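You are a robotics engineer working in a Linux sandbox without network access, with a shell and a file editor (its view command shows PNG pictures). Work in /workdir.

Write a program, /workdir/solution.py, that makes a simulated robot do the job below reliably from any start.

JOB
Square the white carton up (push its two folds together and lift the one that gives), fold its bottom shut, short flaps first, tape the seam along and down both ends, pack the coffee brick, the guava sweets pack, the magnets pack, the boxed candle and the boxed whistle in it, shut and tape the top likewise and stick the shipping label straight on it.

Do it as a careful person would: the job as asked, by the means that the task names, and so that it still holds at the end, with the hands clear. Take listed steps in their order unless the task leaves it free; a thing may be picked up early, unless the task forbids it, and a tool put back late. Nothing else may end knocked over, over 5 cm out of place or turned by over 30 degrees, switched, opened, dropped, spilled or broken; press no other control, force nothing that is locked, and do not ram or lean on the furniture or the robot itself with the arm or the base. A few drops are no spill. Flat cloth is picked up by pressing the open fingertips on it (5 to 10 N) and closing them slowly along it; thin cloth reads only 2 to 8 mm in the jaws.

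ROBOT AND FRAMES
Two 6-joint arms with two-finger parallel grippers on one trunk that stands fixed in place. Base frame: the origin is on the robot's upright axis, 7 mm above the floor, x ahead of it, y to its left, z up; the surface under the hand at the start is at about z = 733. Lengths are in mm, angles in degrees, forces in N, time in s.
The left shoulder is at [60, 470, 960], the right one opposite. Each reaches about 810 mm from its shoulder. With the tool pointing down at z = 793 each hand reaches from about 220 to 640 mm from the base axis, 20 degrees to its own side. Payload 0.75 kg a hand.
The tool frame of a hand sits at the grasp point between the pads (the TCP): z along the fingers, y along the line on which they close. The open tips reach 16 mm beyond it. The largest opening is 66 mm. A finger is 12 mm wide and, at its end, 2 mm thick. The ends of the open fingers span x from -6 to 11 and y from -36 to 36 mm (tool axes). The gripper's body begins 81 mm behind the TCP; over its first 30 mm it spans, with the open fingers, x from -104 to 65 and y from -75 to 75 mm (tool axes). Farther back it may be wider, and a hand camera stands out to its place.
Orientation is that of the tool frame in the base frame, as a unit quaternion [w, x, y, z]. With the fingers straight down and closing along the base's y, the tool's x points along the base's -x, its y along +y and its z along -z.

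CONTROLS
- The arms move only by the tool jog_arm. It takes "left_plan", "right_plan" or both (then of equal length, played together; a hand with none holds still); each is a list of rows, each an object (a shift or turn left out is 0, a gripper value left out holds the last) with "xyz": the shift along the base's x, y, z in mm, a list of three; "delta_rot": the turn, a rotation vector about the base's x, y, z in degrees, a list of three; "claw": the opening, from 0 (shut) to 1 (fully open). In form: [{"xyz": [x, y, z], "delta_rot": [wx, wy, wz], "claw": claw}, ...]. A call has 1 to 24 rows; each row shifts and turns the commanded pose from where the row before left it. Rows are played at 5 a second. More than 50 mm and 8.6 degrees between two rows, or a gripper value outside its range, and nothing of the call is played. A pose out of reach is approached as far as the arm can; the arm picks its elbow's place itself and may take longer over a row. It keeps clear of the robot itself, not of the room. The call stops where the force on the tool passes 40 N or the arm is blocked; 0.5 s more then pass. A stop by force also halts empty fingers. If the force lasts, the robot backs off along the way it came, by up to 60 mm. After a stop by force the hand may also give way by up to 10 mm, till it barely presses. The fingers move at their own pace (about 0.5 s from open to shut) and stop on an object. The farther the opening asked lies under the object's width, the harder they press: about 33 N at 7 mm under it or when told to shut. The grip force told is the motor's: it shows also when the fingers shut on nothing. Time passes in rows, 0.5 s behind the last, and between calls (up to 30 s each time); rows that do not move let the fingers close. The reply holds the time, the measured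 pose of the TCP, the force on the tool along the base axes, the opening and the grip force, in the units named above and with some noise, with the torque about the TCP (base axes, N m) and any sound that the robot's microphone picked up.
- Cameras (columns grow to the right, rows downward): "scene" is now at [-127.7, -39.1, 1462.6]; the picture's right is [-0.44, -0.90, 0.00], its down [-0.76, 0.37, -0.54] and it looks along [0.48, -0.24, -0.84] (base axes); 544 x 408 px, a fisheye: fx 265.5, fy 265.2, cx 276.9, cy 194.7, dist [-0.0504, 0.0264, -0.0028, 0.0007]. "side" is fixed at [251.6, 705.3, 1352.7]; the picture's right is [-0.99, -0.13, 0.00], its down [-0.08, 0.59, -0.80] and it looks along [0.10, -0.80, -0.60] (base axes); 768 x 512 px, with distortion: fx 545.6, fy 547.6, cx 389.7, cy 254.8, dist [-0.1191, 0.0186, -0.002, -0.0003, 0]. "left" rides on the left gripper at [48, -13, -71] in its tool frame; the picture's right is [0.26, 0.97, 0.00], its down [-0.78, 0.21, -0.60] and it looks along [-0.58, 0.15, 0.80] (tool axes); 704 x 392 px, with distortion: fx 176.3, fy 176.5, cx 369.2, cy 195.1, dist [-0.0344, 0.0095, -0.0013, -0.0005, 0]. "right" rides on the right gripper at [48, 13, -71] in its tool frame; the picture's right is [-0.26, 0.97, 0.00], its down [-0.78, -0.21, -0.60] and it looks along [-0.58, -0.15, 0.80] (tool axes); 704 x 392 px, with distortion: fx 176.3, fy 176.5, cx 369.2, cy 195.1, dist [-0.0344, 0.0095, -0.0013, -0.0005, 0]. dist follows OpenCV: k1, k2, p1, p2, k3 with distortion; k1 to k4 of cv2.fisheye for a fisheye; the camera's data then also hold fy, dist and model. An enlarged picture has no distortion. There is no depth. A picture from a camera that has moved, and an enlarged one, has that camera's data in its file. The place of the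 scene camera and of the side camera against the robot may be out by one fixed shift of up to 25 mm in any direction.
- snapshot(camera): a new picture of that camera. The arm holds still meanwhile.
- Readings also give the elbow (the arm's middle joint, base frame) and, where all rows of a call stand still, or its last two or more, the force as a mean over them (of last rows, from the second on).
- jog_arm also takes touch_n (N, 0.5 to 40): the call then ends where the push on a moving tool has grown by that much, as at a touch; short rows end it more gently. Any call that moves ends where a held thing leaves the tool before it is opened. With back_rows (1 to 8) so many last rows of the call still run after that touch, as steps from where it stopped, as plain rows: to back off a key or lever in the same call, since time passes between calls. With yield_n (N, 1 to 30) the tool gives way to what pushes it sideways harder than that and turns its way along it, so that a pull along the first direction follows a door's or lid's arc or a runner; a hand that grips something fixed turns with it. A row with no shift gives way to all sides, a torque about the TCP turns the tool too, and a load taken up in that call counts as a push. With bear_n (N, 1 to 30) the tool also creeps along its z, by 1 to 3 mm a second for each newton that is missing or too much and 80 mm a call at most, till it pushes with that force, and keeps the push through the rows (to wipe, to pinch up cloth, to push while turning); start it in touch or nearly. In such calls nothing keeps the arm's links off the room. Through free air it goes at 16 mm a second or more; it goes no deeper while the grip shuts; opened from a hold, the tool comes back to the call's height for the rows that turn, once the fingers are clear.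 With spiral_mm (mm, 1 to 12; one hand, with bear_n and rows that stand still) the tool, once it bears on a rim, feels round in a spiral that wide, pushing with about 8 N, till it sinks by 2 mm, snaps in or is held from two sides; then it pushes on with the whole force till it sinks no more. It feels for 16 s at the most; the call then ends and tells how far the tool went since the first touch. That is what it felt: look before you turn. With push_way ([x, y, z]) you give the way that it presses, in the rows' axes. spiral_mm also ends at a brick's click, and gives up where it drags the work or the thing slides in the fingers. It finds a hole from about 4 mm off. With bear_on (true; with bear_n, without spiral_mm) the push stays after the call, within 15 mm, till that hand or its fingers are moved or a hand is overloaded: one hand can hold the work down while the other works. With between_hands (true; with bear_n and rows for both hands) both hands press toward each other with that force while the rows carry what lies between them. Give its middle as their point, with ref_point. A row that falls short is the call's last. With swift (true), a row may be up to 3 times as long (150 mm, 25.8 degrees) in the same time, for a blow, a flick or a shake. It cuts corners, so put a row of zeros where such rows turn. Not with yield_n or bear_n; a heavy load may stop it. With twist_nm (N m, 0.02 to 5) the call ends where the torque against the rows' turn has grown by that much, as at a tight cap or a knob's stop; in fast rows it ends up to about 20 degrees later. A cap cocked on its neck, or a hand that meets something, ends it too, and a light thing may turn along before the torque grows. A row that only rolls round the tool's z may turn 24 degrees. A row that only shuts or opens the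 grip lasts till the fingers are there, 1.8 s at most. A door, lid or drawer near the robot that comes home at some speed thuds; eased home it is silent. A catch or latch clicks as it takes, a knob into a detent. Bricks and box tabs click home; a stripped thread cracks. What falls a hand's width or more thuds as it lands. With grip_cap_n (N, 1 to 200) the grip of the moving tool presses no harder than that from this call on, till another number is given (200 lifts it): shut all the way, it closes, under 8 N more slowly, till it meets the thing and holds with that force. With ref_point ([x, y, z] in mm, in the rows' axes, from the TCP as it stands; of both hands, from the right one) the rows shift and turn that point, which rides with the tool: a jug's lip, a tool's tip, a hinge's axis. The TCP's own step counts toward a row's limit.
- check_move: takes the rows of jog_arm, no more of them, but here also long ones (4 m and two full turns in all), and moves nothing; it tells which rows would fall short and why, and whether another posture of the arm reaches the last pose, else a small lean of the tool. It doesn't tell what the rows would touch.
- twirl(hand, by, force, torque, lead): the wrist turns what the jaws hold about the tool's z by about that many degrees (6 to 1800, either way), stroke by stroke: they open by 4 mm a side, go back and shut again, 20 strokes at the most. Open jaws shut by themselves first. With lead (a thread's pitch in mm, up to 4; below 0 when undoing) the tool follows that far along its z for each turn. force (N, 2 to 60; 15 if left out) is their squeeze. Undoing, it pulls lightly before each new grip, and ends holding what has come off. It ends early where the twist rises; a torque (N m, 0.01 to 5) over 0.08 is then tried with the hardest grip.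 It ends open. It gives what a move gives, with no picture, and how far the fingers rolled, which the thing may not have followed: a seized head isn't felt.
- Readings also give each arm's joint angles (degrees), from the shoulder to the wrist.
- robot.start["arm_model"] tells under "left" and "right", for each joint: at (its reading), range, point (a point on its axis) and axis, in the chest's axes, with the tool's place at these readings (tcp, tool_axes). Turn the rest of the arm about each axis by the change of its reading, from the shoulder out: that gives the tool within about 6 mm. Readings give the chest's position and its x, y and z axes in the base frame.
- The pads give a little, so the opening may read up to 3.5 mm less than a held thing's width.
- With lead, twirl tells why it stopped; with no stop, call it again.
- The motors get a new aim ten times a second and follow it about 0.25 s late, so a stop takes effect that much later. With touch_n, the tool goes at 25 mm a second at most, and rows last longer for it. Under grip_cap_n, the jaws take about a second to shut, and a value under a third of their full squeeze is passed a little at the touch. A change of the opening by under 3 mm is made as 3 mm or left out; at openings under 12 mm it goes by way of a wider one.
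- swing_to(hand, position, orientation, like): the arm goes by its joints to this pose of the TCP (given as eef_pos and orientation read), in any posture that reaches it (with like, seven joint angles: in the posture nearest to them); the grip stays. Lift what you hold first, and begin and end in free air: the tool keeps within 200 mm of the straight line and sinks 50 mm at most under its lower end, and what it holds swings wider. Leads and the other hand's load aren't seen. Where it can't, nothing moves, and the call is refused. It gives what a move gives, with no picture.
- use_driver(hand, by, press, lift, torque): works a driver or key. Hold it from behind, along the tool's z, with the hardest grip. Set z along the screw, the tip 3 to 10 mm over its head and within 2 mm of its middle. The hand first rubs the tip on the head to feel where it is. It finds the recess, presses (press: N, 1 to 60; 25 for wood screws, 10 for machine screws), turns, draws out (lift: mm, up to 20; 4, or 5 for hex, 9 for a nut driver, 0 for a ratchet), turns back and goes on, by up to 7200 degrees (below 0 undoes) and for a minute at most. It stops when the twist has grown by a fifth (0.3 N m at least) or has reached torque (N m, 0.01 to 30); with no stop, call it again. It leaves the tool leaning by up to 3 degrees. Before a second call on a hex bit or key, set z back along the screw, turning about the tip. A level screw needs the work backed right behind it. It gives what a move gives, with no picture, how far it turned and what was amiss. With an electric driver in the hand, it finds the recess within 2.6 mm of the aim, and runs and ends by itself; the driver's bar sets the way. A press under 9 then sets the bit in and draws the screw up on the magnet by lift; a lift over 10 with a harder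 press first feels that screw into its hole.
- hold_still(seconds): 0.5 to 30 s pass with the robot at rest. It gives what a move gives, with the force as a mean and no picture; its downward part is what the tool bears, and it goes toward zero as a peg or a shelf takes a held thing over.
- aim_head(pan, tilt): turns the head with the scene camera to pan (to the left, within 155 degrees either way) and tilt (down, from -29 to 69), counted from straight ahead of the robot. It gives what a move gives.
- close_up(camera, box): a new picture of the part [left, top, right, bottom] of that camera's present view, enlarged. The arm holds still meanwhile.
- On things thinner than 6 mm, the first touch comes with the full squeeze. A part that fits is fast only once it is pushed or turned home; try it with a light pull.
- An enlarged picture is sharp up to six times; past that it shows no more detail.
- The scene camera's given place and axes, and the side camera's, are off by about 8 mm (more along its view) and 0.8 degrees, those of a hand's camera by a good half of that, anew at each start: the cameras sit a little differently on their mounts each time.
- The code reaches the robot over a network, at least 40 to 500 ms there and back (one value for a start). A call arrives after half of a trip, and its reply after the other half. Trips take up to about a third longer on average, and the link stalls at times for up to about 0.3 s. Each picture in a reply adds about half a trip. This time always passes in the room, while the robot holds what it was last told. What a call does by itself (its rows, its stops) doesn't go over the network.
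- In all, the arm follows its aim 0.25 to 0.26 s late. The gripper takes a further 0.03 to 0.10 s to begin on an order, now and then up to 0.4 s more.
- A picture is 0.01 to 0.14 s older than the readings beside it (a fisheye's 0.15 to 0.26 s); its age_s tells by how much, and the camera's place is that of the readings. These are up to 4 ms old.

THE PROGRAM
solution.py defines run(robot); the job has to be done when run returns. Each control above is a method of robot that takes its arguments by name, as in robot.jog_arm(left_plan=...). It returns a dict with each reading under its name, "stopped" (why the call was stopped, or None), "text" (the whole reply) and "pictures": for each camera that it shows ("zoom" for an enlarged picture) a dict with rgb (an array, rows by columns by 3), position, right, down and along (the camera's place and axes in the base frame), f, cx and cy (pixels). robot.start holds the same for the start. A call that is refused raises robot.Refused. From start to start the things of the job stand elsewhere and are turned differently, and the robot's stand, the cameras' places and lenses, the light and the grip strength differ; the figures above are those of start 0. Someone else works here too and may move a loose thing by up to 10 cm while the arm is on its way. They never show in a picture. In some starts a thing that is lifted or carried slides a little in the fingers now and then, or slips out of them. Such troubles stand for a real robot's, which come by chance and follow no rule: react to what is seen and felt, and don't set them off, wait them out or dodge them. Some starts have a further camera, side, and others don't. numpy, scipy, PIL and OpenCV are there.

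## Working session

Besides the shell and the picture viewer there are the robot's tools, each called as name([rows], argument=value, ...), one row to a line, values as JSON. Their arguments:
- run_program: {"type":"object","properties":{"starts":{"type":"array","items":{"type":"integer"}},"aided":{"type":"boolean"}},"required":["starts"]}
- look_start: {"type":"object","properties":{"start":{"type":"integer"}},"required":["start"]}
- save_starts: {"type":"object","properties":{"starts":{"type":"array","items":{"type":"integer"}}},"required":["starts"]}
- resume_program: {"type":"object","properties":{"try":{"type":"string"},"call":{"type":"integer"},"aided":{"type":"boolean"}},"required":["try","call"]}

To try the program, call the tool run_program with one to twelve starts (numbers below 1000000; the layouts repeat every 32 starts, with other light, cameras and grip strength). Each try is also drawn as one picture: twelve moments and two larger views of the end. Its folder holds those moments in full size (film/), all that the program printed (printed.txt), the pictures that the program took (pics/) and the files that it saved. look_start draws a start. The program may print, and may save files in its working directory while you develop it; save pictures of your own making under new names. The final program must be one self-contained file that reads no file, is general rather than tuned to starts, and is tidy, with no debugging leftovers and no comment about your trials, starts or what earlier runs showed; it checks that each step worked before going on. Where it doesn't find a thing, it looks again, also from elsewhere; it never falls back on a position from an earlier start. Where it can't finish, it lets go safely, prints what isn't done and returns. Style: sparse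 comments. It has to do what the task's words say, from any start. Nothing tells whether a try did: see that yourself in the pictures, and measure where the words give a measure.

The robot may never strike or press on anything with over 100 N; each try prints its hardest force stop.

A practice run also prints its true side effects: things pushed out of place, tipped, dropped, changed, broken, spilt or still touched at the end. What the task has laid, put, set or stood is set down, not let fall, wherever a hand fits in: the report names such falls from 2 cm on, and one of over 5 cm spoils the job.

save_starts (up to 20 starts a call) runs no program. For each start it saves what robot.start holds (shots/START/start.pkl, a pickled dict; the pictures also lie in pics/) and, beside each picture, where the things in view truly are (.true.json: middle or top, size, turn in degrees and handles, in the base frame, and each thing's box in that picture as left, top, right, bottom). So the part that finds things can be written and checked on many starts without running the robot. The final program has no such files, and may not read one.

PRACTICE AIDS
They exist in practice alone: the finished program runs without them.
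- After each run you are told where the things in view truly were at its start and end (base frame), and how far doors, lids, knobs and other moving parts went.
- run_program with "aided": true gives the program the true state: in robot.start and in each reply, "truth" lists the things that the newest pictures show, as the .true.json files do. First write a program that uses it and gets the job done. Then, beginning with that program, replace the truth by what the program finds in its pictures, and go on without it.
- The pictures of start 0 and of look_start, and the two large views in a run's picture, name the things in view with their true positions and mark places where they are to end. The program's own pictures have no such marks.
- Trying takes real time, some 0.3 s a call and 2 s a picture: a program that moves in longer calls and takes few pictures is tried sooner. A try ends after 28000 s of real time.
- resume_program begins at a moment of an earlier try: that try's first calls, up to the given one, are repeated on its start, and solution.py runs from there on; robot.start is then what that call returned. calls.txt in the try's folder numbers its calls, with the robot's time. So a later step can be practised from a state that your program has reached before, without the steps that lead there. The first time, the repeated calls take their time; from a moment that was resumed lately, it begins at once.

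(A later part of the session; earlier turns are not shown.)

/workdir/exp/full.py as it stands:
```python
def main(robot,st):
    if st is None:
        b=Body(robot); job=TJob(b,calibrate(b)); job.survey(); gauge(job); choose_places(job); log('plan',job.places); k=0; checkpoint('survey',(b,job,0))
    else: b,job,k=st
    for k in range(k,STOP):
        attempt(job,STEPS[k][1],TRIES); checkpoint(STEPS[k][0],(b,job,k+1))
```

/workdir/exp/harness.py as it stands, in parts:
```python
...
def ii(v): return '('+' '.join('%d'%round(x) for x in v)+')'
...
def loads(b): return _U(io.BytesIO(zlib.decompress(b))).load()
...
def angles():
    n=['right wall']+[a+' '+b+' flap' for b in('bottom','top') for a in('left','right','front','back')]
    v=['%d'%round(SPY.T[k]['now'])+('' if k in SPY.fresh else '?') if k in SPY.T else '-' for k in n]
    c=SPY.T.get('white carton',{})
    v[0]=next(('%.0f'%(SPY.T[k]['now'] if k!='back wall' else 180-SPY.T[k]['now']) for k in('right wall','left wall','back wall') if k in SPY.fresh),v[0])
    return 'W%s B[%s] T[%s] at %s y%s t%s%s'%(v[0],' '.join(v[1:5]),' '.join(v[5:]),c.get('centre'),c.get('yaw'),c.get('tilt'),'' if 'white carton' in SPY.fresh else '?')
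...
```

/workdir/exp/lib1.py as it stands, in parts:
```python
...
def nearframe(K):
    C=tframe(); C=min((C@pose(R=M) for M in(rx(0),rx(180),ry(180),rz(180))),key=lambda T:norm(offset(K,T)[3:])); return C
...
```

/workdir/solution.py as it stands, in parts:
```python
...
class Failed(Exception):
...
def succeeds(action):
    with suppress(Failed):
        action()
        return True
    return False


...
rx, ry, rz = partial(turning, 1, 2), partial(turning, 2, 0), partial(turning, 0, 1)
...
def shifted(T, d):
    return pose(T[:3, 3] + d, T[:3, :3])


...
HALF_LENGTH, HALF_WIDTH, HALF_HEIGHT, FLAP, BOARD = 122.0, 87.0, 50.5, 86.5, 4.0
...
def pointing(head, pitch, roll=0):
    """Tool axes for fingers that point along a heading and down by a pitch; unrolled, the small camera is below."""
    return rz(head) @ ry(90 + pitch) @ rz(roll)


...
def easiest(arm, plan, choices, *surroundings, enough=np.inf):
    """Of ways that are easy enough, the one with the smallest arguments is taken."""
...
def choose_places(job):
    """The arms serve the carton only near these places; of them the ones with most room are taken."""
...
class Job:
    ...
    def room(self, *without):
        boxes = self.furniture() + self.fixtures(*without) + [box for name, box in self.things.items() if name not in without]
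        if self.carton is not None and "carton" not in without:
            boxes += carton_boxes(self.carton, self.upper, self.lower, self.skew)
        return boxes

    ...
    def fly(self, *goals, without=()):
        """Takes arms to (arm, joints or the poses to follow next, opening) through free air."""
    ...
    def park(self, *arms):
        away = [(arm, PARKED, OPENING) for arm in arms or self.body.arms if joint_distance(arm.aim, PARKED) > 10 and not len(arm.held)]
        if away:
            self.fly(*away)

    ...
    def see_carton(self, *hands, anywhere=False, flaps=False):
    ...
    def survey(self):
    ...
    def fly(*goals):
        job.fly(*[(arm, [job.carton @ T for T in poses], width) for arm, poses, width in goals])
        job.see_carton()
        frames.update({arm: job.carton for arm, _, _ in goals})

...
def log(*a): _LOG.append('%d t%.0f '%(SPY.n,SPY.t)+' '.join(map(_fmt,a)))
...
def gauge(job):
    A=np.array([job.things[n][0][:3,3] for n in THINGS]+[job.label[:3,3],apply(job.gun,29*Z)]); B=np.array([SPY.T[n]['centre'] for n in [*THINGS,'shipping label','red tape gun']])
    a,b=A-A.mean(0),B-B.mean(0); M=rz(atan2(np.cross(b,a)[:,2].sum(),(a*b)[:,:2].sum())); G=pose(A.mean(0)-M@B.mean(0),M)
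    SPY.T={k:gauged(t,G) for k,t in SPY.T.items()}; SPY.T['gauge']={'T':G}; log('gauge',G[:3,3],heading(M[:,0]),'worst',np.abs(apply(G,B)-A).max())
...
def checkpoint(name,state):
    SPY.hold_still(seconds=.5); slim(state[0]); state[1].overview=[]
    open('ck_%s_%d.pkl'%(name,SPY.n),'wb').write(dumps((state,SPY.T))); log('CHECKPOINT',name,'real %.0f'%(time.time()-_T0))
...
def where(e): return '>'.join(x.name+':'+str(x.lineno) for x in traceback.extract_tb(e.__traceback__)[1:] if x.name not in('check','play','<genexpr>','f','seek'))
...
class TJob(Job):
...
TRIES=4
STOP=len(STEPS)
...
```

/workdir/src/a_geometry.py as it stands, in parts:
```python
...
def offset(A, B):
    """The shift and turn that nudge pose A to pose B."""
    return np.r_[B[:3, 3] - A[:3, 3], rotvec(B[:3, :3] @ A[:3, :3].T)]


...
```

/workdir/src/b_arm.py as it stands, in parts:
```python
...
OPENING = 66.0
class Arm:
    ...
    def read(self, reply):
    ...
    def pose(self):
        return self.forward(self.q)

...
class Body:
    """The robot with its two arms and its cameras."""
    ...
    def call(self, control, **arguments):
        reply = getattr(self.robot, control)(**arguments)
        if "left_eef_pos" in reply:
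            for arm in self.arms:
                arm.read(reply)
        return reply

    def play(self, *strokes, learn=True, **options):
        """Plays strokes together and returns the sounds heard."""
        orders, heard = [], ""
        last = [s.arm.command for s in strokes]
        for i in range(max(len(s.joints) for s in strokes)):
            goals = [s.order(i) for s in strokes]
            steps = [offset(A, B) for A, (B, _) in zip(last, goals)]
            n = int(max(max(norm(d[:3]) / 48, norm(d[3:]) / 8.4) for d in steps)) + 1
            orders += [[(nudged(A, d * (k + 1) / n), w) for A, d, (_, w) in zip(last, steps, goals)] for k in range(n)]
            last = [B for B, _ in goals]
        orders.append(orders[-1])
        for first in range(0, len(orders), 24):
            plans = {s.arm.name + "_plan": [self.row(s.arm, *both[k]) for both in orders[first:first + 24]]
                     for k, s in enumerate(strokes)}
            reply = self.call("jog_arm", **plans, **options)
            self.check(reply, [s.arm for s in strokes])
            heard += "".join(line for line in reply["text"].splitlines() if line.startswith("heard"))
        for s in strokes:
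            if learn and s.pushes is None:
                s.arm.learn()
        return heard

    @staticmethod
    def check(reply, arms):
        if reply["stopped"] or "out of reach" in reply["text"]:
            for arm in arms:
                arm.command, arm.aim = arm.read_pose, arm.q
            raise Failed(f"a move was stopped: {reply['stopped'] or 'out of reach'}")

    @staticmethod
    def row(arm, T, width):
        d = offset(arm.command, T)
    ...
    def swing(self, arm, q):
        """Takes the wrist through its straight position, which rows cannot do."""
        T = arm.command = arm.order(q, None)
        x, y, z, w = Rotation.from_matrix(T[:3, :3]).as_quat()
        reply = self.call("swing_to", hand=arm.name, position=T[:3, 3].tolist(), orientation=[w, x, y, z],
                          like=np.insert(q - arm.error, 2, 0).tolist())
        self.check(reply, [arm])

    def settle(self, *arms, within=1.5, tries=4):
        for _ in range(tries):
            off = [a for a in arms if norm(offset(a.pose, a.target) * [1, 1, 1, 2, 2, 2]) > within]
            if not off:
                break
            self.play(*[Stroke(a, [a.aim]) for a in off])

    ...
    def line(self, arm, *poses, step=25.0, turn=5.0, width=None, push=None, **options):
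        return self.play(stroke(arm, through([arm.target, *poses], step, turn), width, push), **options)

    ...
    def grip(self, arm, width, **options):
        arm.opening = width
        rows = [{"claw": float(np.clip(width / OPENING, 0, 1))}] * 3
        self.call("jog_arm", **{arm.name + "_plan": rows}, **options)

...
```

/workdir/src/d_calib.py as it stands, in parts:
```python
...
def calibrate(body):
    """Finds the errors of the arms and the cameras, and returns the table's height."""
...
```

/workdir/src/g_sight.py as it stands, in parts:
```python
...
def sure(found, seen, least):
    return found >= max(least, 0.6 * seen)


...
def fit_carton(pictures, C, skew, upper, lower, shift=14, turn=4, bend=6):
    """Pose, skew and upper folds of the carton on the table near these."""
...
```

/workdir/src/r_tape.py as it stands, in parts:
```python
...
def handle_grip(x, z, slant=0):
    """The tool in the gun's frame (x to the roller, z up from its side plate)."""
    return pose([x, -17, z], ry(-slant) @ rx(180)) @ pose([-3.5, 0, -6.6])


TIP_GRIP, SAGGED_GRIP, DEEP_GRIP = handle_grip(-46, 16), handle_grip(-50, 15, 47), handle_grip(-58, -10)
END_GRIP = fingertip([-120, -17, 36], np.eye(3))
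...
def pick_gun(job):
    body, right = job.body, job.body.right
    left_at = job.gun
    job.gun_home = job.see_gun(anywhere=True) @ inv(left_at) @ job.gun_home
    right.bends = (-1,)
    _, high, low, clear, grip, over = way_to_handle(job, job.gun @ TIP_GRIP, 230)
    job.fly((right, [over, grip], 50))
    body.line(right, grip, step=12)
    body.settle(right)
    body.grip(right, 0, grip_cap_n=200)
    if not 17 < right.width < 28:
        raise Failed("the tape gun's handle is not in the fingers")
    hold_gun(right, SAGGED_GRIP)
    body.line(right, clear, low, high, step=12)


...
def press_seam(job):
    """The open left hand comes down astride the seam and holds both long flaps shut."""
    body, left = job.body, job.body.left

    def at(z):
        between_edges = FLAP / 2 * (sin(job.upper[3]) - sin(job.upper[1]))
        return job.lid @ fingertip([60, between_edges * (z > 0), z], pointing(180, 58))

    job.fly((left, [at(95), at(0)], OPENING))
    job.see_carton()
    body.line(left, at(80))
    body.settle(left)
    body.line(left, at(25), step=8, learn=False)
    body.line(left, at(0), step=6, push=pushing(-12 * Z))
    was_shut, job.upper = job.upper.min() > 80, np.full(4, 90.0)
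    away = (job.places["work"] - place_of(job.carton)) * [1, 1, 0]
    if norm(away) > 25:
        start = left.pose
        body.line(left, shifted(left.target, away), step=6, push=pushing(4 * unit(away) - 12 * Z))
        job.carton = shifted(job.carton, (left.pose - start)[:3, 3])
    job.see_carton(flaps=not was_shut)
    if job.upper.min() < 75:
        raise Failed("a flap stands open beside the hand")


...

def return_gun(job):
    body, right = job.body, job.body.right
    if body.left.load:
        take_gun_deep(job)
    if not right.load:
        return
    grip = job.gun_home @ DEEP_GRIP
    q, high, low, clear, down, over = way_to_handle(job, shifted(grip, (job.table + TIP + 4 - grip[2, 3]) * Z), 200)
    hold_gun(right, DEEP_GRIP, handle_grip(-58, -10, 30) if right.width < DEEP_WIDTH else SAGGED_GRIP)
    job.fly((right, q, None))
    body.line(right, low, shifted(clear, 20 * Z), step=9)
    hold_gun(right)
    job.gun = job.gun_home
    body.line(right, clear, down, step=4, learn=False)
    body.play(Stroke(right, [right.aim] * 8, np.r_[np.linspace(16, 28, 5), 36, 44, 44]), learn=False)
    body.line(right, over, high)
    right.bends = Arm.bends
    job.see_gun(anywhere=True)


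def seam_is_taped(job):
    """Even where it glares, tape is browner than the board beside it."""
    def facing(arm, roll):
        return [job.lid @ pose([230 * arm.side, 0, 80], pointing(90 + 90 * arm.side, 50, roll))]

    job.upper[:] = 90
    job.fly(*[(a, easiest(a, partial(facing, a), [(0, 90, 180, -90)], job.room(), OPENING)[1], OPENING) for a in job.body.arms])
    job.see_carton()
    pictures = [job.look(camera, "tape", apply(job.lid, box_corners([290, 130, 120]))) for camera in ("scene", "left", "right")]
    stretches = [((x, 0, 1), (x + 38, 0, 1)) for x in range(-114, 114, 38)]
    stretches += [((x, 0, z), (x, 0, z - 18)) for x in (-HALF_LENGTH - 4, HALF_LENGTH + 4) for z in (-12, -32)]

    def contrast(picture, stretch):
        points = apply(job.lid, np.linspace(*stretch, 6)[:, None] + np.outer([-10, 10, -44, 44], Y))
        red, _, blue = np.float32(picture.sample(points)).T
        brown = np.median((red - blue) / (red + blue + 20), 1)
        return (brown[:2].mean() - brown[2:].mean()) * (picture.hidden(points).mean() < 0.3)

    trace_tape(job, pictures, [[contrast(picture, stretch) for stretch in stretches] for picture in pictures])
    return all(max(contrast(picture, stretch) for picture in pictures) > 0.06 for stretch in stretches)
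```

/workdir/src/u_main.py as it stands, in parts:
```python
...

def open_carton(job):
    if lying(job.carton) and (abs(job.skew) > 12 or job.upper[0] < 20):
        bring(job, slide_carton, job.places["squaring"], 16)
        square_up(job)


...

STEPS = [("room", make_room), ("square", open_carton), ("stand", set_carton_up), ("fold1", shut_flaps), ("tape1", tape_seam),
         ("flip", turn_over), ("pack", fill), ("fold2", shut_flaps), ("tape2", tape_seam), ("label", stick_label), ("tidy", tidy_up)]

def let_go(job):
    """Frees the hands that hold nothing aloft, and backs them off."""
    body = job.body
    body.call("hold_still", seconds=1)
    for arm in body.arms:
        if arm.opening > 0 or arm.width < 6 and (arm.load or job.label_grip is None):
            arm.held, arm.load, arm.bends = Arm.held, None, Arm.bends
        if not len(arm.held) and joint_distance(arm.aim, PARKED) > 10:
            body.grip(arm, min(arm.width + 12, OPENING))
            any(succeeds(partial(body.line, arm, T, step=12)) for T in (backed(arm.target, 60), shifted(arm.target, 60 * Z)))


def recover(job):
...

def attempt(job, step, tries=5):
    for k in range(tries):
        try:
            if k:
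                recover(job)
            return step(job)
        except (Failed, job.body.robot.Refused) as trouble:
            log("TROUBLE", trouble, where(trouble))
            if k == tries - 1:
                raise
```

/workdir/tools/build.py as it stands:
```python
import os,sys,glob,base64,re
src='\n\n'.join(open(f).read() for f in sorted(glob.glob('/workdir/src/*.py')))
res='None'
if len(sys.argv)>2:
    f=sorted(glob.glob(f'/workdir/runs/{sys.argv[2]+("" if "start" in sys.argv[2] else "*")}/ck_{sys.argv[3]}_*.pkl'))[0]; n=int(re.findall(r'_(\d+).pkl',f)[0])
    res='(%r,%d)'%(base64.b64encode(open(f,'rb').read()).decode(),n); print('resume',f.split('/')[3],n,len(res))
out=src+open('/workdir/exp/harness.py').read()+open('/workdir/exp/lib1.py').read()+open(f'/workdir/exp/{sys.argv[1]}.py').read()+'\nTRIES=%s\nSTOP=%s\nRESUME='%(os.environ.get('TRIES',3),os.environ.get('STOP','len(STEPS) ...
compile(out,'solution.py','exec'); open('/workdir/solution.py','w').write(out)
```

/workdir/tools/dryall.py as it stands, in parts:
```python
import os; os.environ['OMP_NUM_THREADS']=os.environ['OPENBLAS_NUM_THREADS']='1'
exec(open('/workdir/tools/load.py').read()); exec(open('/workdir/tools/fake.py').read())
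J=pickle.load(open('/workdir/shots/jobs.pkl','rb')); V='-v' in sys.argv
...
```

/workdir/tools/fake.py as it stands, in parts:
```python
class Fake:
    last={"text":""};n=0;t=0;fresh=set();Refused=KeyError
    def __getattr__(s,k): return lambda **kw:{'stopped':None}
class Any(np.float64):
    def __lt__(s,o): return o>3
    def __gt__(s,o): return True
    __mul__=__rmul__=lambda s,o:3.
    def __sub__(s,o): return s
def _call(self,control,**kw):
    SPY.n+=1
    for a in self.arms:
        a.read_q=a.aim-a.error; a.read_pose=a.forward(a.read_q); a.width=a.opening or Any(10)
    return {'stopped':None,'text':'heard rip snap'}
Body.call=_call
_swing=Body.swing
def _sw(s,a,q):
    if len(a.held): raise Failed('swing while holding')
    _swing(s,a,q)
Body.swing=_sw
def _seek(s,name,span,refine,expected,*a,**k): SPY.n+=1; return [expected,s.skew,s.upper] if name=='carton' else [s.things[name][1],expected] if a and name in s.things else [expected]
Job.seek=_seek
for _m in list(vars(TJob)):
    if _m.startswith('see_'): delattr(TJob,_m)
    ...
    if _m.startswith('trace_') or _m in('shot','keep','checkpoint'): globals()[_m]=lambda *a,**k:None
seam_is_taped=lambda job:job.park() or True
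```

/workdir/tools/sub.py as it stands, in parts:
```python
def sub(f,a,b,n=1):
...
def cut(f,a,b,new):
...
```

View /workdir/view/m.png

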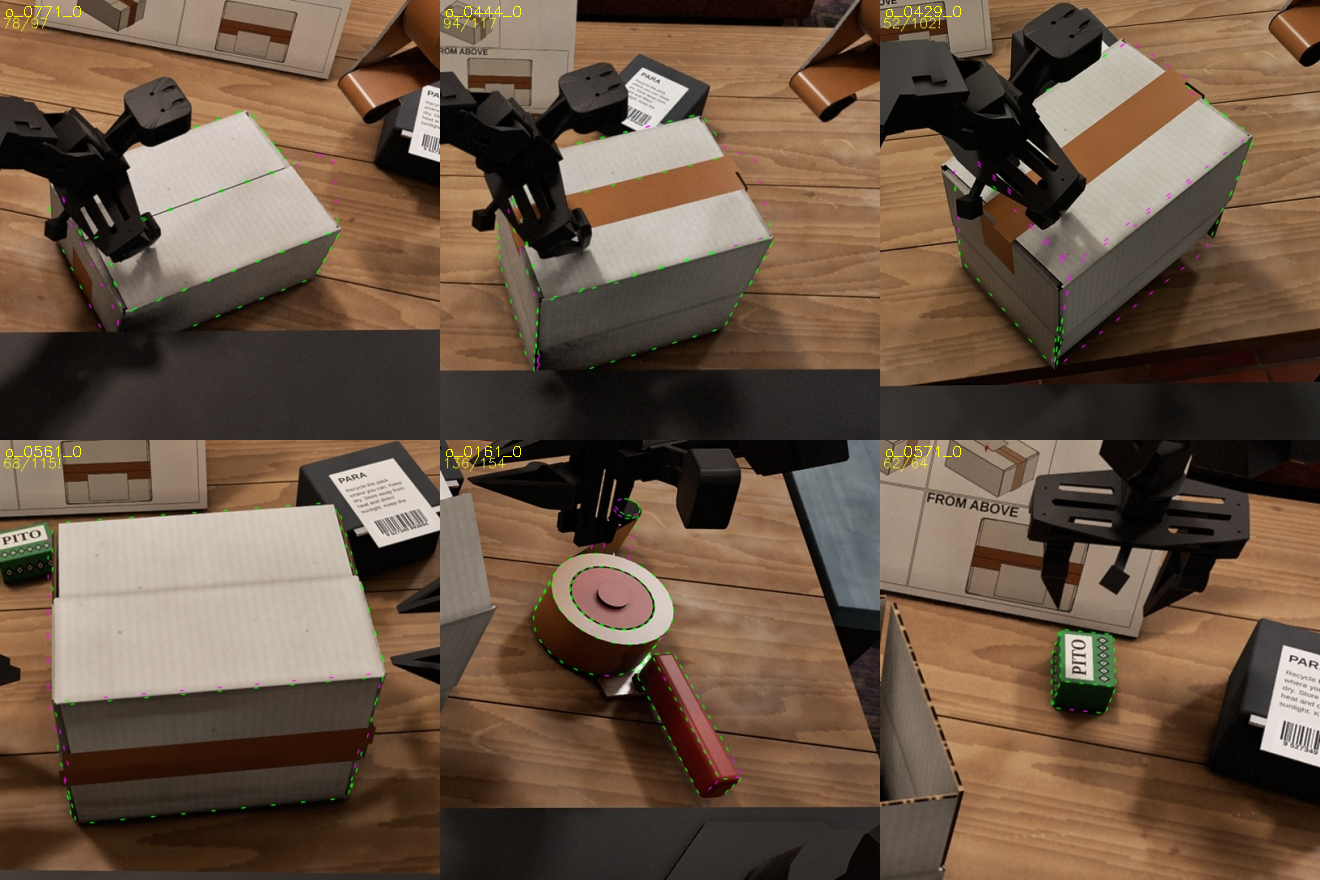

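```bash
cd /workdir && cat src/o_carry.py | sed -n 1,161p; cat > /tmp/a.py <<'E'
exec(open('/workdir/tools/vis.py').read())
for f in ['091_start37/kp_0429_see_carton.pkl','091_start52/kp_0561_see_carton.pkl']:
    class S: n=t=0
    SPY=S(); (before,looks),SPY.T=loads(open('/workdir/runs/'+f,'rb').read()); SPY.fresh=set(SPY.T); job,m,a,k=loads(before); SPY.T.setdefault('right wall',{'now':90})
    P=[p for c,p in looks]
    for c,p in looks: p.balanced=np.float32(p.rgb*job.body.balance[c])
    K=nearframe(job.carton); print(angles(),ii(offset(K,job.carton)),job.skew,job.upper,job.lower)
    r=job.carton,job.skew,job.upper
    for i in range(3):
        *r,fo,n=fit_carton(P,*r,job.lower); print(fo,n,ii(offset(K,r[0])),round(r[1]),ii(r[2]))
    *r,fo,n=fit_carton(P,job.carton,job.skew,job.upper,job.lower,25,10,10); print('wide',fo,n,ii(offset(K,r[0])),round(r[1]),ii(r[2]))
E
python3 /tmp/a.py; cat runs/09[01]_*/log.txt | grep -E "see_carton [0-9]+/[0-9]+ " | awk '{split($4,a,"/"); r=a[1]/a[2]; h[int(r*20)*5]++} END{for(k in h) print k,h[k]}' | sort -n | tr '\n' ';'
```

```text
# ---------------------------------------------------------------- moving the carton

LYING, STANDING, UPRIGHT = HALF_WIDTH + BOARD / 2, HALF_HEIGHT + FLAP, HALF_HEIGHT + BOARD / 2


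def carton_pose(x, y, z, head, roll=0):
    return pose([x, y, z], rz(head) @ rx(roll))


def place_of(C):
    return vec(*C[:2, 3], heading(C[:3, 0]))


def moved_to(C, place):
    return pose([*place[:2], C[2, 3]], rz(place[2] - heading(C[:3, 0])) @ C[:3, :3])


def distance_from(C, place):
    return norm(offset(C, moved_to(C, place)) * [1, 1, 0, 0, 0, 4])


def wall_grip(C, side, spot, turn, off=0):
    """Both fingertips on an end wall. They hold only when the fingers are nearly square to it."""
    R = C[:3, :3] @ rx(turn) @ axes(-side * X, -side * Y)
    return fingertip(apply(C, [side * (HALF_LENGTH + BOARD + off), *spot]), R @ ry(-9 * R[2, 0]))


def carry_course(table, start, goal):
    height = table + 215
    corners = [start, [*start[:2], height, *start[3:]], [*goal[:2], height, *goal[3:]], goal + 15 * np.eye(5)[2], goal]
    course = [start]
    for a, b, pace in zip(corners, np.array(corners[1:]), (1, 1.4, 1, 0.25)):
        course += list(np.linspace(a, b, int(max(norm((b - a)[:3]) / 16, norm((b - a)[3:]) / 5) / pace) + 2)[1:])
    return [carton_pose(*state) for state in course]


def carry(job, goal, spot, opening):
    """Lifts the carton by its end walls and sets it down at goal (x, y, z, heading, roll)."""
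    body, C = job.body, job.carton

    def plan():
        return carry_course(job.table, vec(*C[:3, 3], heading(C[:3, 0]), 90 * round(C[2, 1])), vec(*goal))

    def both(poses, offs=None):
        body.play(*[stroke(a, [wall_grip(T, a.side, spot, turns[a], off) for T in poses for off in offs or [0]],
                           push=None if offs else [pushing(-8 * a.side * T[:3, 0]) for T in poses]) for a in body.arms], learn=False)

    course, turns, entries = plan(), {}, []
    for arm in body.arms:
        def way(turn):
            return [wall_grip(C, arm.side, spot, turn, 30)] + [wall_grip(T, arm.side, spot, turn) for T in course[::-3][::-1]]
        (turns[arm],), q = easiest(arm, way, [range(0, 360, 15)], job.room("carton"), opening)
        entries.append((arm, q, opening))
    job.fly(*entries)
    C = job.see_carton()
    course = plan()
    both([C], (30, 30))
    body.settle(*body.arms, within=2.5)
    both([C], (24, 18, 12, 8, 4, 0))
    both([C] + course)
    job.carton = course[-1]
    both(course[-1:], (0, 5, 12, 20, 30))


def stand_up(job):
    x, y, head = job.places["work"]
    if lying(job.carton):
        carry(job, [x, y, job.table + STANDING, head, 0], (8, 0), OPENING)
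        job.see_carton(anywhere=True)


def turn_over(job):
    x, y, head = job.places["packing"]
    if not lying(job.carton) and not job.lower.any():
        carry(job, [x, y, job.table + LYING, head, -90], (-40, 5), 50)
        job.see_carton(anywhere=True)
    if lying(job.carton):
        carry(job, [x + 10, y, job.table + UPRIGHT, head, -180], (-40, -26), 50)
        job.carton, job.skew = job.carton @ pose(R=rx(180)), -job.skew
        job.upper, job.lower = np.zeros(4), np.full(4, 90.0)
        job.see_carton(anywhere=True)


def rim_pinch(side, along, lean, turn, height=0):
    """The fingers on either face of an upright long flap, from above."""
    return fingertip([side * along, side * HALF_WIDTH, STANDING - 28 + height], ry(side * lean) @ rz(turn) @ DOWN)


def drag_open_carton(job, place):
    body, C = job.body, job.carton
    holds, entries = {}, []
    for arm in body.arms:
        def way(*hold):
            pinch = rim_pinch(arm.side, *hold)
            return from_above(C @ pinch, 50) + from_above(moved_to(C, place) @ pinch, 55)[::-1]
        hold, q = easiest(arm, way, [(80, 100), (15, 30, 45, 58), (0, 180)], job.room("carton"), 50)
        holds[arm] = partial(rim_pinch, arm.side, *hold)
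        entries.append((arm, q, 50))
    job.fly(*entries)
    C = job.see_carton()
    course = [C] + between(C, moved_to(C, place), 8, 1.5)
    body.lines(*[(a, C @ holds[a]()) for a in body.arms], step=12)
    body.play(*[Stroke(a, [a.aim] * 4, 0) for a in body.arms], learn=False, grip_cap_n=200)
    if min(a.width for a in body.arms) < 1:
        raise Failed("a hand missed the carton's flap")
    body.play(*[stroke(a, [T @ holds[a]() for T in course]) for a in body.arms], learn=False)
    job.carton = course[-1]
    body.play(*[Stroke(a, [a.aim] * 3, 50) for a in body.arms], learn=False)
    body.lines(*[(a, job.carton @ holds[a](55)) for a in body.arms], step=15)


def press_and_slide(body, ways, force):
    """Each arm's way leads down onto a thing, along the table and up again."""
    body.lines(*[(a, w[1]) for a, w in ways.items()], step=10, learn=False)
    body.play(*[Stroke(a, [a.aim] * 2, push=pushing(-force * Z)) for a in ways])
    goals = {a: nudged(a.pose, offset(w[1], w[2])) for a, w in ways.items()}
    for _ in range(4):
        short = {a: offset(a.pose, goals[a]) * [1, 1, 0, 0, 0, 1] for a in ways}
        rows = int(max(map(norm, short.values())) / 7 + 0.5)
        paths = {a: a.track([nudged(a.target, short[a] * k) for k in np.linspace(0, 1, rows + 1)]) for a in ways}
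        if not rows or any(path is None for path in paths.values()):
            break
        body.play(*[Stroke(a, paths[a], push=pushing(-force * Z)) for a in ways])
    body.lines(*[(a, w[3]) for a, w in ways.items()])


def slide_carton(job, place):
    """The hands press on the flat or the shut carton and take it along. It takes both to turn it."""
    body, C = job.body, job.carton
    height, force, half = (10, 12, 170) if job.skew > 45 else (2 * UPRIGHT, 16, 95)

    def way(along, turn, lean):
        press = fingertip([along, 0, 0], rz(turn) @ ry(lean) @ DOWN)
        start, end = [carton_pose(*at[:2], job.table + height, at[2]) @ press for at in (place_of(C), place)]
        return from_above(start, 45) + from_above(end, 45)[::-1]

    def best(arm, spots):
        ways = ranked(arm, way, (spots, range(0, 360, 45), (-10, 10)), job.room("carton")[1:], OPENING)
        return max(ways, key=lambda w: w[0] - abs(w[1][0] - spots[0]) / 15, default=[-99])

    ways = {a: best(a, a.side * half * vec(0.8, 1)) for a in body.arms if half > 150 and abs(place[2] - place_of(C)[2]) > 2}
    if not ways or min(w[0] for w in ways.values()) < 0:
        place = *place[:2], place_of(C)[2]
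        ways = dict([max([(a, best(a, (0, -40, 40, -80, 80))) for a in body.arms], key=lambda w: w[1][0])])
    if min(w[0] for w in ways.values()) < -5:
        raise Failed("no hand reaches to slide the carton")
    log("plan slide", [(a.name, w[:2]) for a, w in ways.items()])
    job.fly(*[(a, ways[a][2] if a in ways else PARKED, OPENING) for a in body.arms])
    C = job.see_carton()
    press_and_slide(body, {a: way(*w[1]) for a, w in ways.items()}, force)
    job.carton = moved_to(C, place)


def bring(job, move, place, within):
    for _ in range(3):
        if distance_from(job.carton, place) <= within:
            return
        move(job, place)
        job.see_carton(anywhere=True)
    if distance_from(job.carton, place) > 2 * within:
        raise Failed("the carton does not come to its place")
W88 B[90 90 90 90] T[0 - - -] at [306.8, -176.9, 881.9] y-50.4 t90 (-7 7 -8 5 4 -1) 4.759656425030112 [90. 90. 90. 90.] [0. 0. 0. 0.]
55 107 (13 -4 -8 5 4 0) 2 (90 90 90 90)
53 108 (14 -4 -8 5 4 0) 2 (90 89 90 90)
54 106 (13 -3 -8 5 4 0) 2 (90 89 90 90)
wide 58 110 (16 -7 -8 5 4 1) 5 (90 90 90 90)
W88 B[90 90 - -] T[0 0 - 0] at [332.2, 19.9, 745.5] y-83.3 t0 (0 0 1 0 0 0) 2.118849117345267 [89.63 89.25 89.9  89.95] [0. 0. 0. 0.]
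68 116 (-1 0 1 0 0 0) 2 (89 89 90 90)
69 116 (-1 0 1 0 0 0) 2 (89 89 90 89)
69 98 (-1 0 1 0 0 0) 1 (89 89 90 89)
wide 69 116 (-1 0 1 0 0 0) 2 (90 89 90 90)
65 18;70 44;75 92;80 188;85 243;90 149;95 22;100 9;
```

```bash
cd /workdir && sed -n 120,156p src/d_calib.py && cat > /tmp/e.py <<'E'
exec(open('/workdir/tools/sub.py').read())
sub('src/g_sight.py','0.6 * seen','0.56 * seen')
sub('src/r_tape.py','    job.see_carton(flaps=not was_shut)\n','    job.see_carton(left, flaps=True)\n')
sub('src/r_tape.py','    was_shut, job.upper = job.upper.min() > 80, np.full(4, 90.0)\n','    job.upper[:] = 90\n')
sub('src/r_tape.py','''    body.line(right, grip, step=12)
    body.settle(right)
    body.grip(right, 0, grip_cap_n=200)
''','''    body.line(right, shifted(grip, 12 * Z), step=12)
    body.settle(right)
    body.grip(right, 32)
    body.line(right, grip, step=5, learn=False)
    body.grip(right, 0, grip_cap_n=200)
''')
sub('src/r_tape.py','handle_grip(-46, 16), handle_grip(-50, 15, 47)','handle_grip(-46, 17), handle_grip(-50, 16, 47)')
cut('src/r_tape.py','def seam_is_taped','    job.see_carton()\n    pictures','''def face_ends(job):
    def facing(arm, roll, aside):
        return [job.lid @ pose(HALF_LENGTH * arm.side * X, rz(aside)) @ pose([108 * arm.side, 0, 80], pointing(90 + 90 * arm.side, 50, roll))]

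    choices = (0, 90, 180, -90), (0, 25, -25)
    job.fly(*[(a, easiest(a, partial(facing, a), choices, job.room(), OPENING)[1], OPENING) for a in job.body.arms])


def seam_is_taped(job):
    """Even where it glares, tape is browner than the board beside it."""
''')
sub('src/u_main.py','    return_gun(job)\n    taped','    return_gun(job)\n    face_ends(job)\n    taped')
sub('tools/fake.py','job.park() or True','True')
sub('src/b_arm.py','''            reply = self.call("jog_arm", **plans, **options)
            self.check(reply, [s.arm for s in strokes])
''','''            reply = self.move("jog_arm", [s.arm for s in strokes], **plans, **options)
''')
cut('src/b_arm.py','    @staticmethod\n    def check','    @staticmethod\n    def row','')
sub('src/b_arm.py','''    def play(self, *strokes''','''    def move(self, control, arms, **arguments):
        try:
            reply = self.call(control, **arguments)
            trouble = reply["stopped"] or "out of reach" * ("out of reach" in reply["text"])
        except self.robot.Refused as refusal:
            trouble = f"refused: {refusal}"
        if trouble:
            for arm in arms:
                arm.command, arm.aim = arm.read_pose, arm.q
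            raise Failed(f"a move was {trouble}")
        return reply

    def play(self, *strokes''')
sub('src/b_arm.py','''        reply = self.call("swing_to", hand=arm.name, position=T[:3, 3].tolist(), orientation=[w, x, y, z],
                          like=np.insert(q - arm.error, 2, 0).tolist())
        self.check(reply, [arm])
''','''        self.move("swing_to", [arm], hand=arm.name, position=T[:3, 3].tolist(), orientation=[w, x, y, z],
                  like=np.insert(q - arm.error, 2, 0).tolist())
''')
cut('src/u_main.py','STEPS = [','def let_go','''STEPS = {"find the things": survey, "make room": make_room, "square the carton up": open_carton, "stand it up": set_carton_up,
         "fold its bottom shut": shut_flaps, "tape its bottom": tape_seam, "turn it over": turn_over, "pack it": fill,
         "fold its top shut": shut_flaps, "tape its top": tape_seam, "stick the label on": stick_label, "put the tape gun back": tidy_up}


''')
sub('src/u_main.py','def open_carton','''def survey(job):
    job.survey()
    choose_places(job)


def open_carton''')
cut('src/u_main.py','def attempt',None,'''def attempt(job, step, tries=6):
    for k in range(tries):
        try:
            if k:
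                recover(job)
            return step(job)
        except Failed as trouble:
            log("TROUBLE", trouble, where(trouble))
            if k == tries - 1:
                raise trouble


def give_up(job):
    for action in (recover, return_gun, let_go, Job.park):
        succeeds(partial(action, job))


def run(robot):
    job, to_do = None, list(STEPS)
    try:
        body = Body(robot)
        job = Job(body, calibrate(body))
        while to_do:
            attempt(job, STEPS[to_do[0]])
            del to_do[0]
    except Failed as trouble:
        if job:
            give_up(job)
        print(f"Not done: {', '.join(to_do)} ({trouble}).")
''')
open('/workdir/exp/full.py','w').write('''CK='survey room square stand fold1 tape1 flip pack fold2 tape2 label tidy'.split()
def main(robot,st):
    if st is None:
        b=Body(robot); job=TJob(b,calibrate(b)); k=-1
    else: b,job,k=st
    for k in range(k+1,STOP):
        try: attempt(job,list(STEPS.values())[k],TRIES)
        except Failed: give_up(job); raise
        if not k: gauge(job); log('plan',job.places)
        checkpoint(CK[k],(b,job,k))
''')
open('/workdir/tools/final.py','w').write('''# strips the dev calls and writes the final solution.py
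import glob,re
src='\\n\\n'.join(open(f).read() for f in sorted(glob.glob('/workdir/src/*.py')))
src=re.sub(r'^ +(log|keep|shot|trace_\\w+)\\(.*\\n','',src,flags=re.M)
compile(src,'solution.py','exec'); open('/workdir/solution.py','w').write(src); print(src.count('\\n'),'lines')
''')
E
python3 /tmp/e.py; cat tools/dryall.py | head -25; python3 tools/final.py; python3 -m pyflakes solution.py 2>&1 | head
```

```text
    return [q0 + (q1 - q0) * (i + 1) / n for i in range(n)]


def white_balance(pictures):
    colours = np.concatenate([p.rgb.reshape(-1, 1, 3) for p in pictures])
    h, s, v = hsv(colours)
    return WOOD / np.median(colours[(h >= 10) & (h <= 20) & (s > 70) & (s < 170) & (v > 60)], 0)


def calibrate(body):
    """Finds the errors of the arms and the cameras, and returns the table's height."""
    body.play(*[Stroke(a, joint_line(a.aim, PARKED), OPENING) for a in body.arms])
    body.call("aim_head", pan=0, tilt=55)
    body.call("hold_still", seconds=0.6)
    body.snapshot("scene")
    plan = Plan(741.0)
    scenes = [body.close_up("scene", part + plan.z * Z) for part in TABLE_PARTS]
    details, woods = zip(*[grain(p, plan) for p in scenes])
    reference = sum(details) / np.maximum(sum(woods), 1)
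    pictures, sightings = {a: [] for a in body.arms}, []
    for q in SURVEY:
        body.play(*[Stroke(a, joint_line(a.aim, vec(*q)) + [vec(*q)] * 2) for a in body.arms])
        for arm in body.arms:
            picture = body.snapshot(arm.name)
            pictures[arm].append(picture)
            found = register(picture, plan, reference)
            if found:
                sightings.append((arm, picture, *found))
    body.play(*[Stroke(a, joint_line(a.aim, PARKED)) for a in body.arms])
    if min(sum(s[0] is a for s in sightings) for a in body.arms) < 3:
        raise Failed("the hands' cameras could not be matched to the table")
    tips = {a: find_tips(pictures[a], inv(body.on_tool[a.name])) for a in body.arms}
    table, misses = solve_calibration(body, scenes[1], plan, sightings, tips)
    log("calib", table, [len(s[2]) for s in sightings], np.array(misses), body.head_error, body.left.error, body.right.error)
    keep("calib", body, scenes, plan.z, sightings, tips)
    body.balance = {"scene": white_balance(scenes), **{a.name: white_balance(pictures[a]) for a in body.arms}}
    return table
import os; os.environ['OMP_NUM_THREADS']=os.environ['OPENBLAS_NUM_THREADS']='1'
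exec(open('/workdir/tools/load.py').read()); exec(open('/workdir/tools/fake.py').read())
J=pickle.load(open('/workdir/shots/jobs.pkl','rb')); V='-v' in sys.argv
def mk(s):
    global SPY
    SPY=Fake(); SPY.T={}; _LOG.clear(); b=Body(type('R',(),{'start':start(s)}))
    for a in b.arms: a.aim=PARKED
    b.call('x'); job=Job(b,0); vars(job).update(pickle.loads(pickle.dumps(J[s]))); choose_places(job); return job
def one(s):
    job=mk(s); t0=time.time(); out=''
    for name,f in STEPS[:int(os.environ.get('STOP',99))]:
        n=len(_LOG); t1=time.time()
        try: f(job)
        except Exception as e:
            fr=[x for x in traceback.extract_tb(e.__traceback__)[1:] if not isinstance(e,Failed) or x.filename[13:14]>'m']; out+=f' FAIL {name}: {e!r} '+'>'.join(f'{x.name}:{x.lineno}' for x in fr[-3:]); break
        finally:
            low=[float(re.search(r'\) (-?[\d.]+) \(',l)[1]) for l in _LOG[n:] if 'easiest' in l]; k=sum('aside' in l for l in _LOG[n:])
            if low and min(low)<-2: out+=' %s%.0f'%(name,min(low))
            if k: out+=f' {name}+{k}'
            if time.time()-t1>15: out+=' %s %.0fs'%(name,time.time()-t1)
    return f'{s}: {SPY.n}c'+out+''.join(l[l.index(' ['):] for l in _LOG if 'plan left' in l and '[]' not in l)+V*('\n'+str(job.places)+'\n'+'\n'.join(l for l in _LOG if 'easiest' in l or 'plan' in l))
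import re,multiprocessing
if __name__=='__main__':
    with multiprocessing.Pool(2) as P:
        for r in P.imap(one,[int(a) for a in sys.argv[1:] if a!='-v'] or range(32)): print(r,flush=True)
2468 lines
python3.13: No module named pyflakes
```

```bash
cd /workdir && sed -i "s/for name,f in STEPS\[:int(os.environ.get('STOP',99))\]:/for name,f in list(zip('survey room square stand fold1 tape1 flip pack fold2 tape2 label tidy'.split(),STEPS.values()))[1:int(os.environ.get('STOP',99))]:/" tools/dryall.py; grep -h "left the\|slipped\|leaves" runs/091_start33/log.txt | cut -c1-330; time python3 tools/dryall.py | tr '\n' ';'
```

```text
53 t122 TEXT ['stopped in row 14 (left hand): the held thing left the tool; the commanded pose is now the measured one']
53 t122 TROUBLE a move was stopped: stopped in row 14 (left hand): the held thing left the tool; the commanded pose is now the measured one make_room:2219>move_aside:2198>put:2116>fly:1255>travel:819
213 t484 TEXT ['heard: thud', 'stopped in row 12 (right hand): the held thing left the tool; the commanded pose is now the measured one']
213 t484 TROUBLE a move was stopped: stopped in row 12 (right hand): the held thing left the tool; the commanded pose is now the measured one tape_seam:2372>lay_tape:1949>roll:1933>line:379
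0: 468c room+3 pack+1;1: 455c room+1 pack+2;2: 493c room+5;3: 426c room+2;4: 410c;5: 425c pack+1;6: 482c room+5;7: 473c room+2 pack+2;8: 508c room+6 pack+1;9: 487c room+5;10: 469c room+4;11: 485c room+5;12: 503c room+5 stand-5 pack+1;13: 458c room+2 pack+1;14: 464c room+3 pack+1;15: 456c room+3;16: 479c room+4 pack+1;17: 434c room+1 pack+1;18: 455c room+2 pack+1;19: 420c;20: 415c;21: 420c pack+1;22: 452c room+2 pack+1;23: 265c room+1 FAIL pack: Failed('no hand can take the guava sweets pack to the carton') fill:56 ['guava sweets pack'];24: 479c room+4 pack+1;25: 424c pack+1;26: 431c room+1;27: 444c room+2 pack+1;28: 534c room+5 pack+3 pack 23s;29: 415c;30: 455c room+2 pack+1;31: 458c room+3;
real	4m38.534s
user	8m57.424s
sys	0m2.817s
```

```bash
cd /workdir && TRIES=4 python3 tools/build.py full
```

```text
(no output)
```

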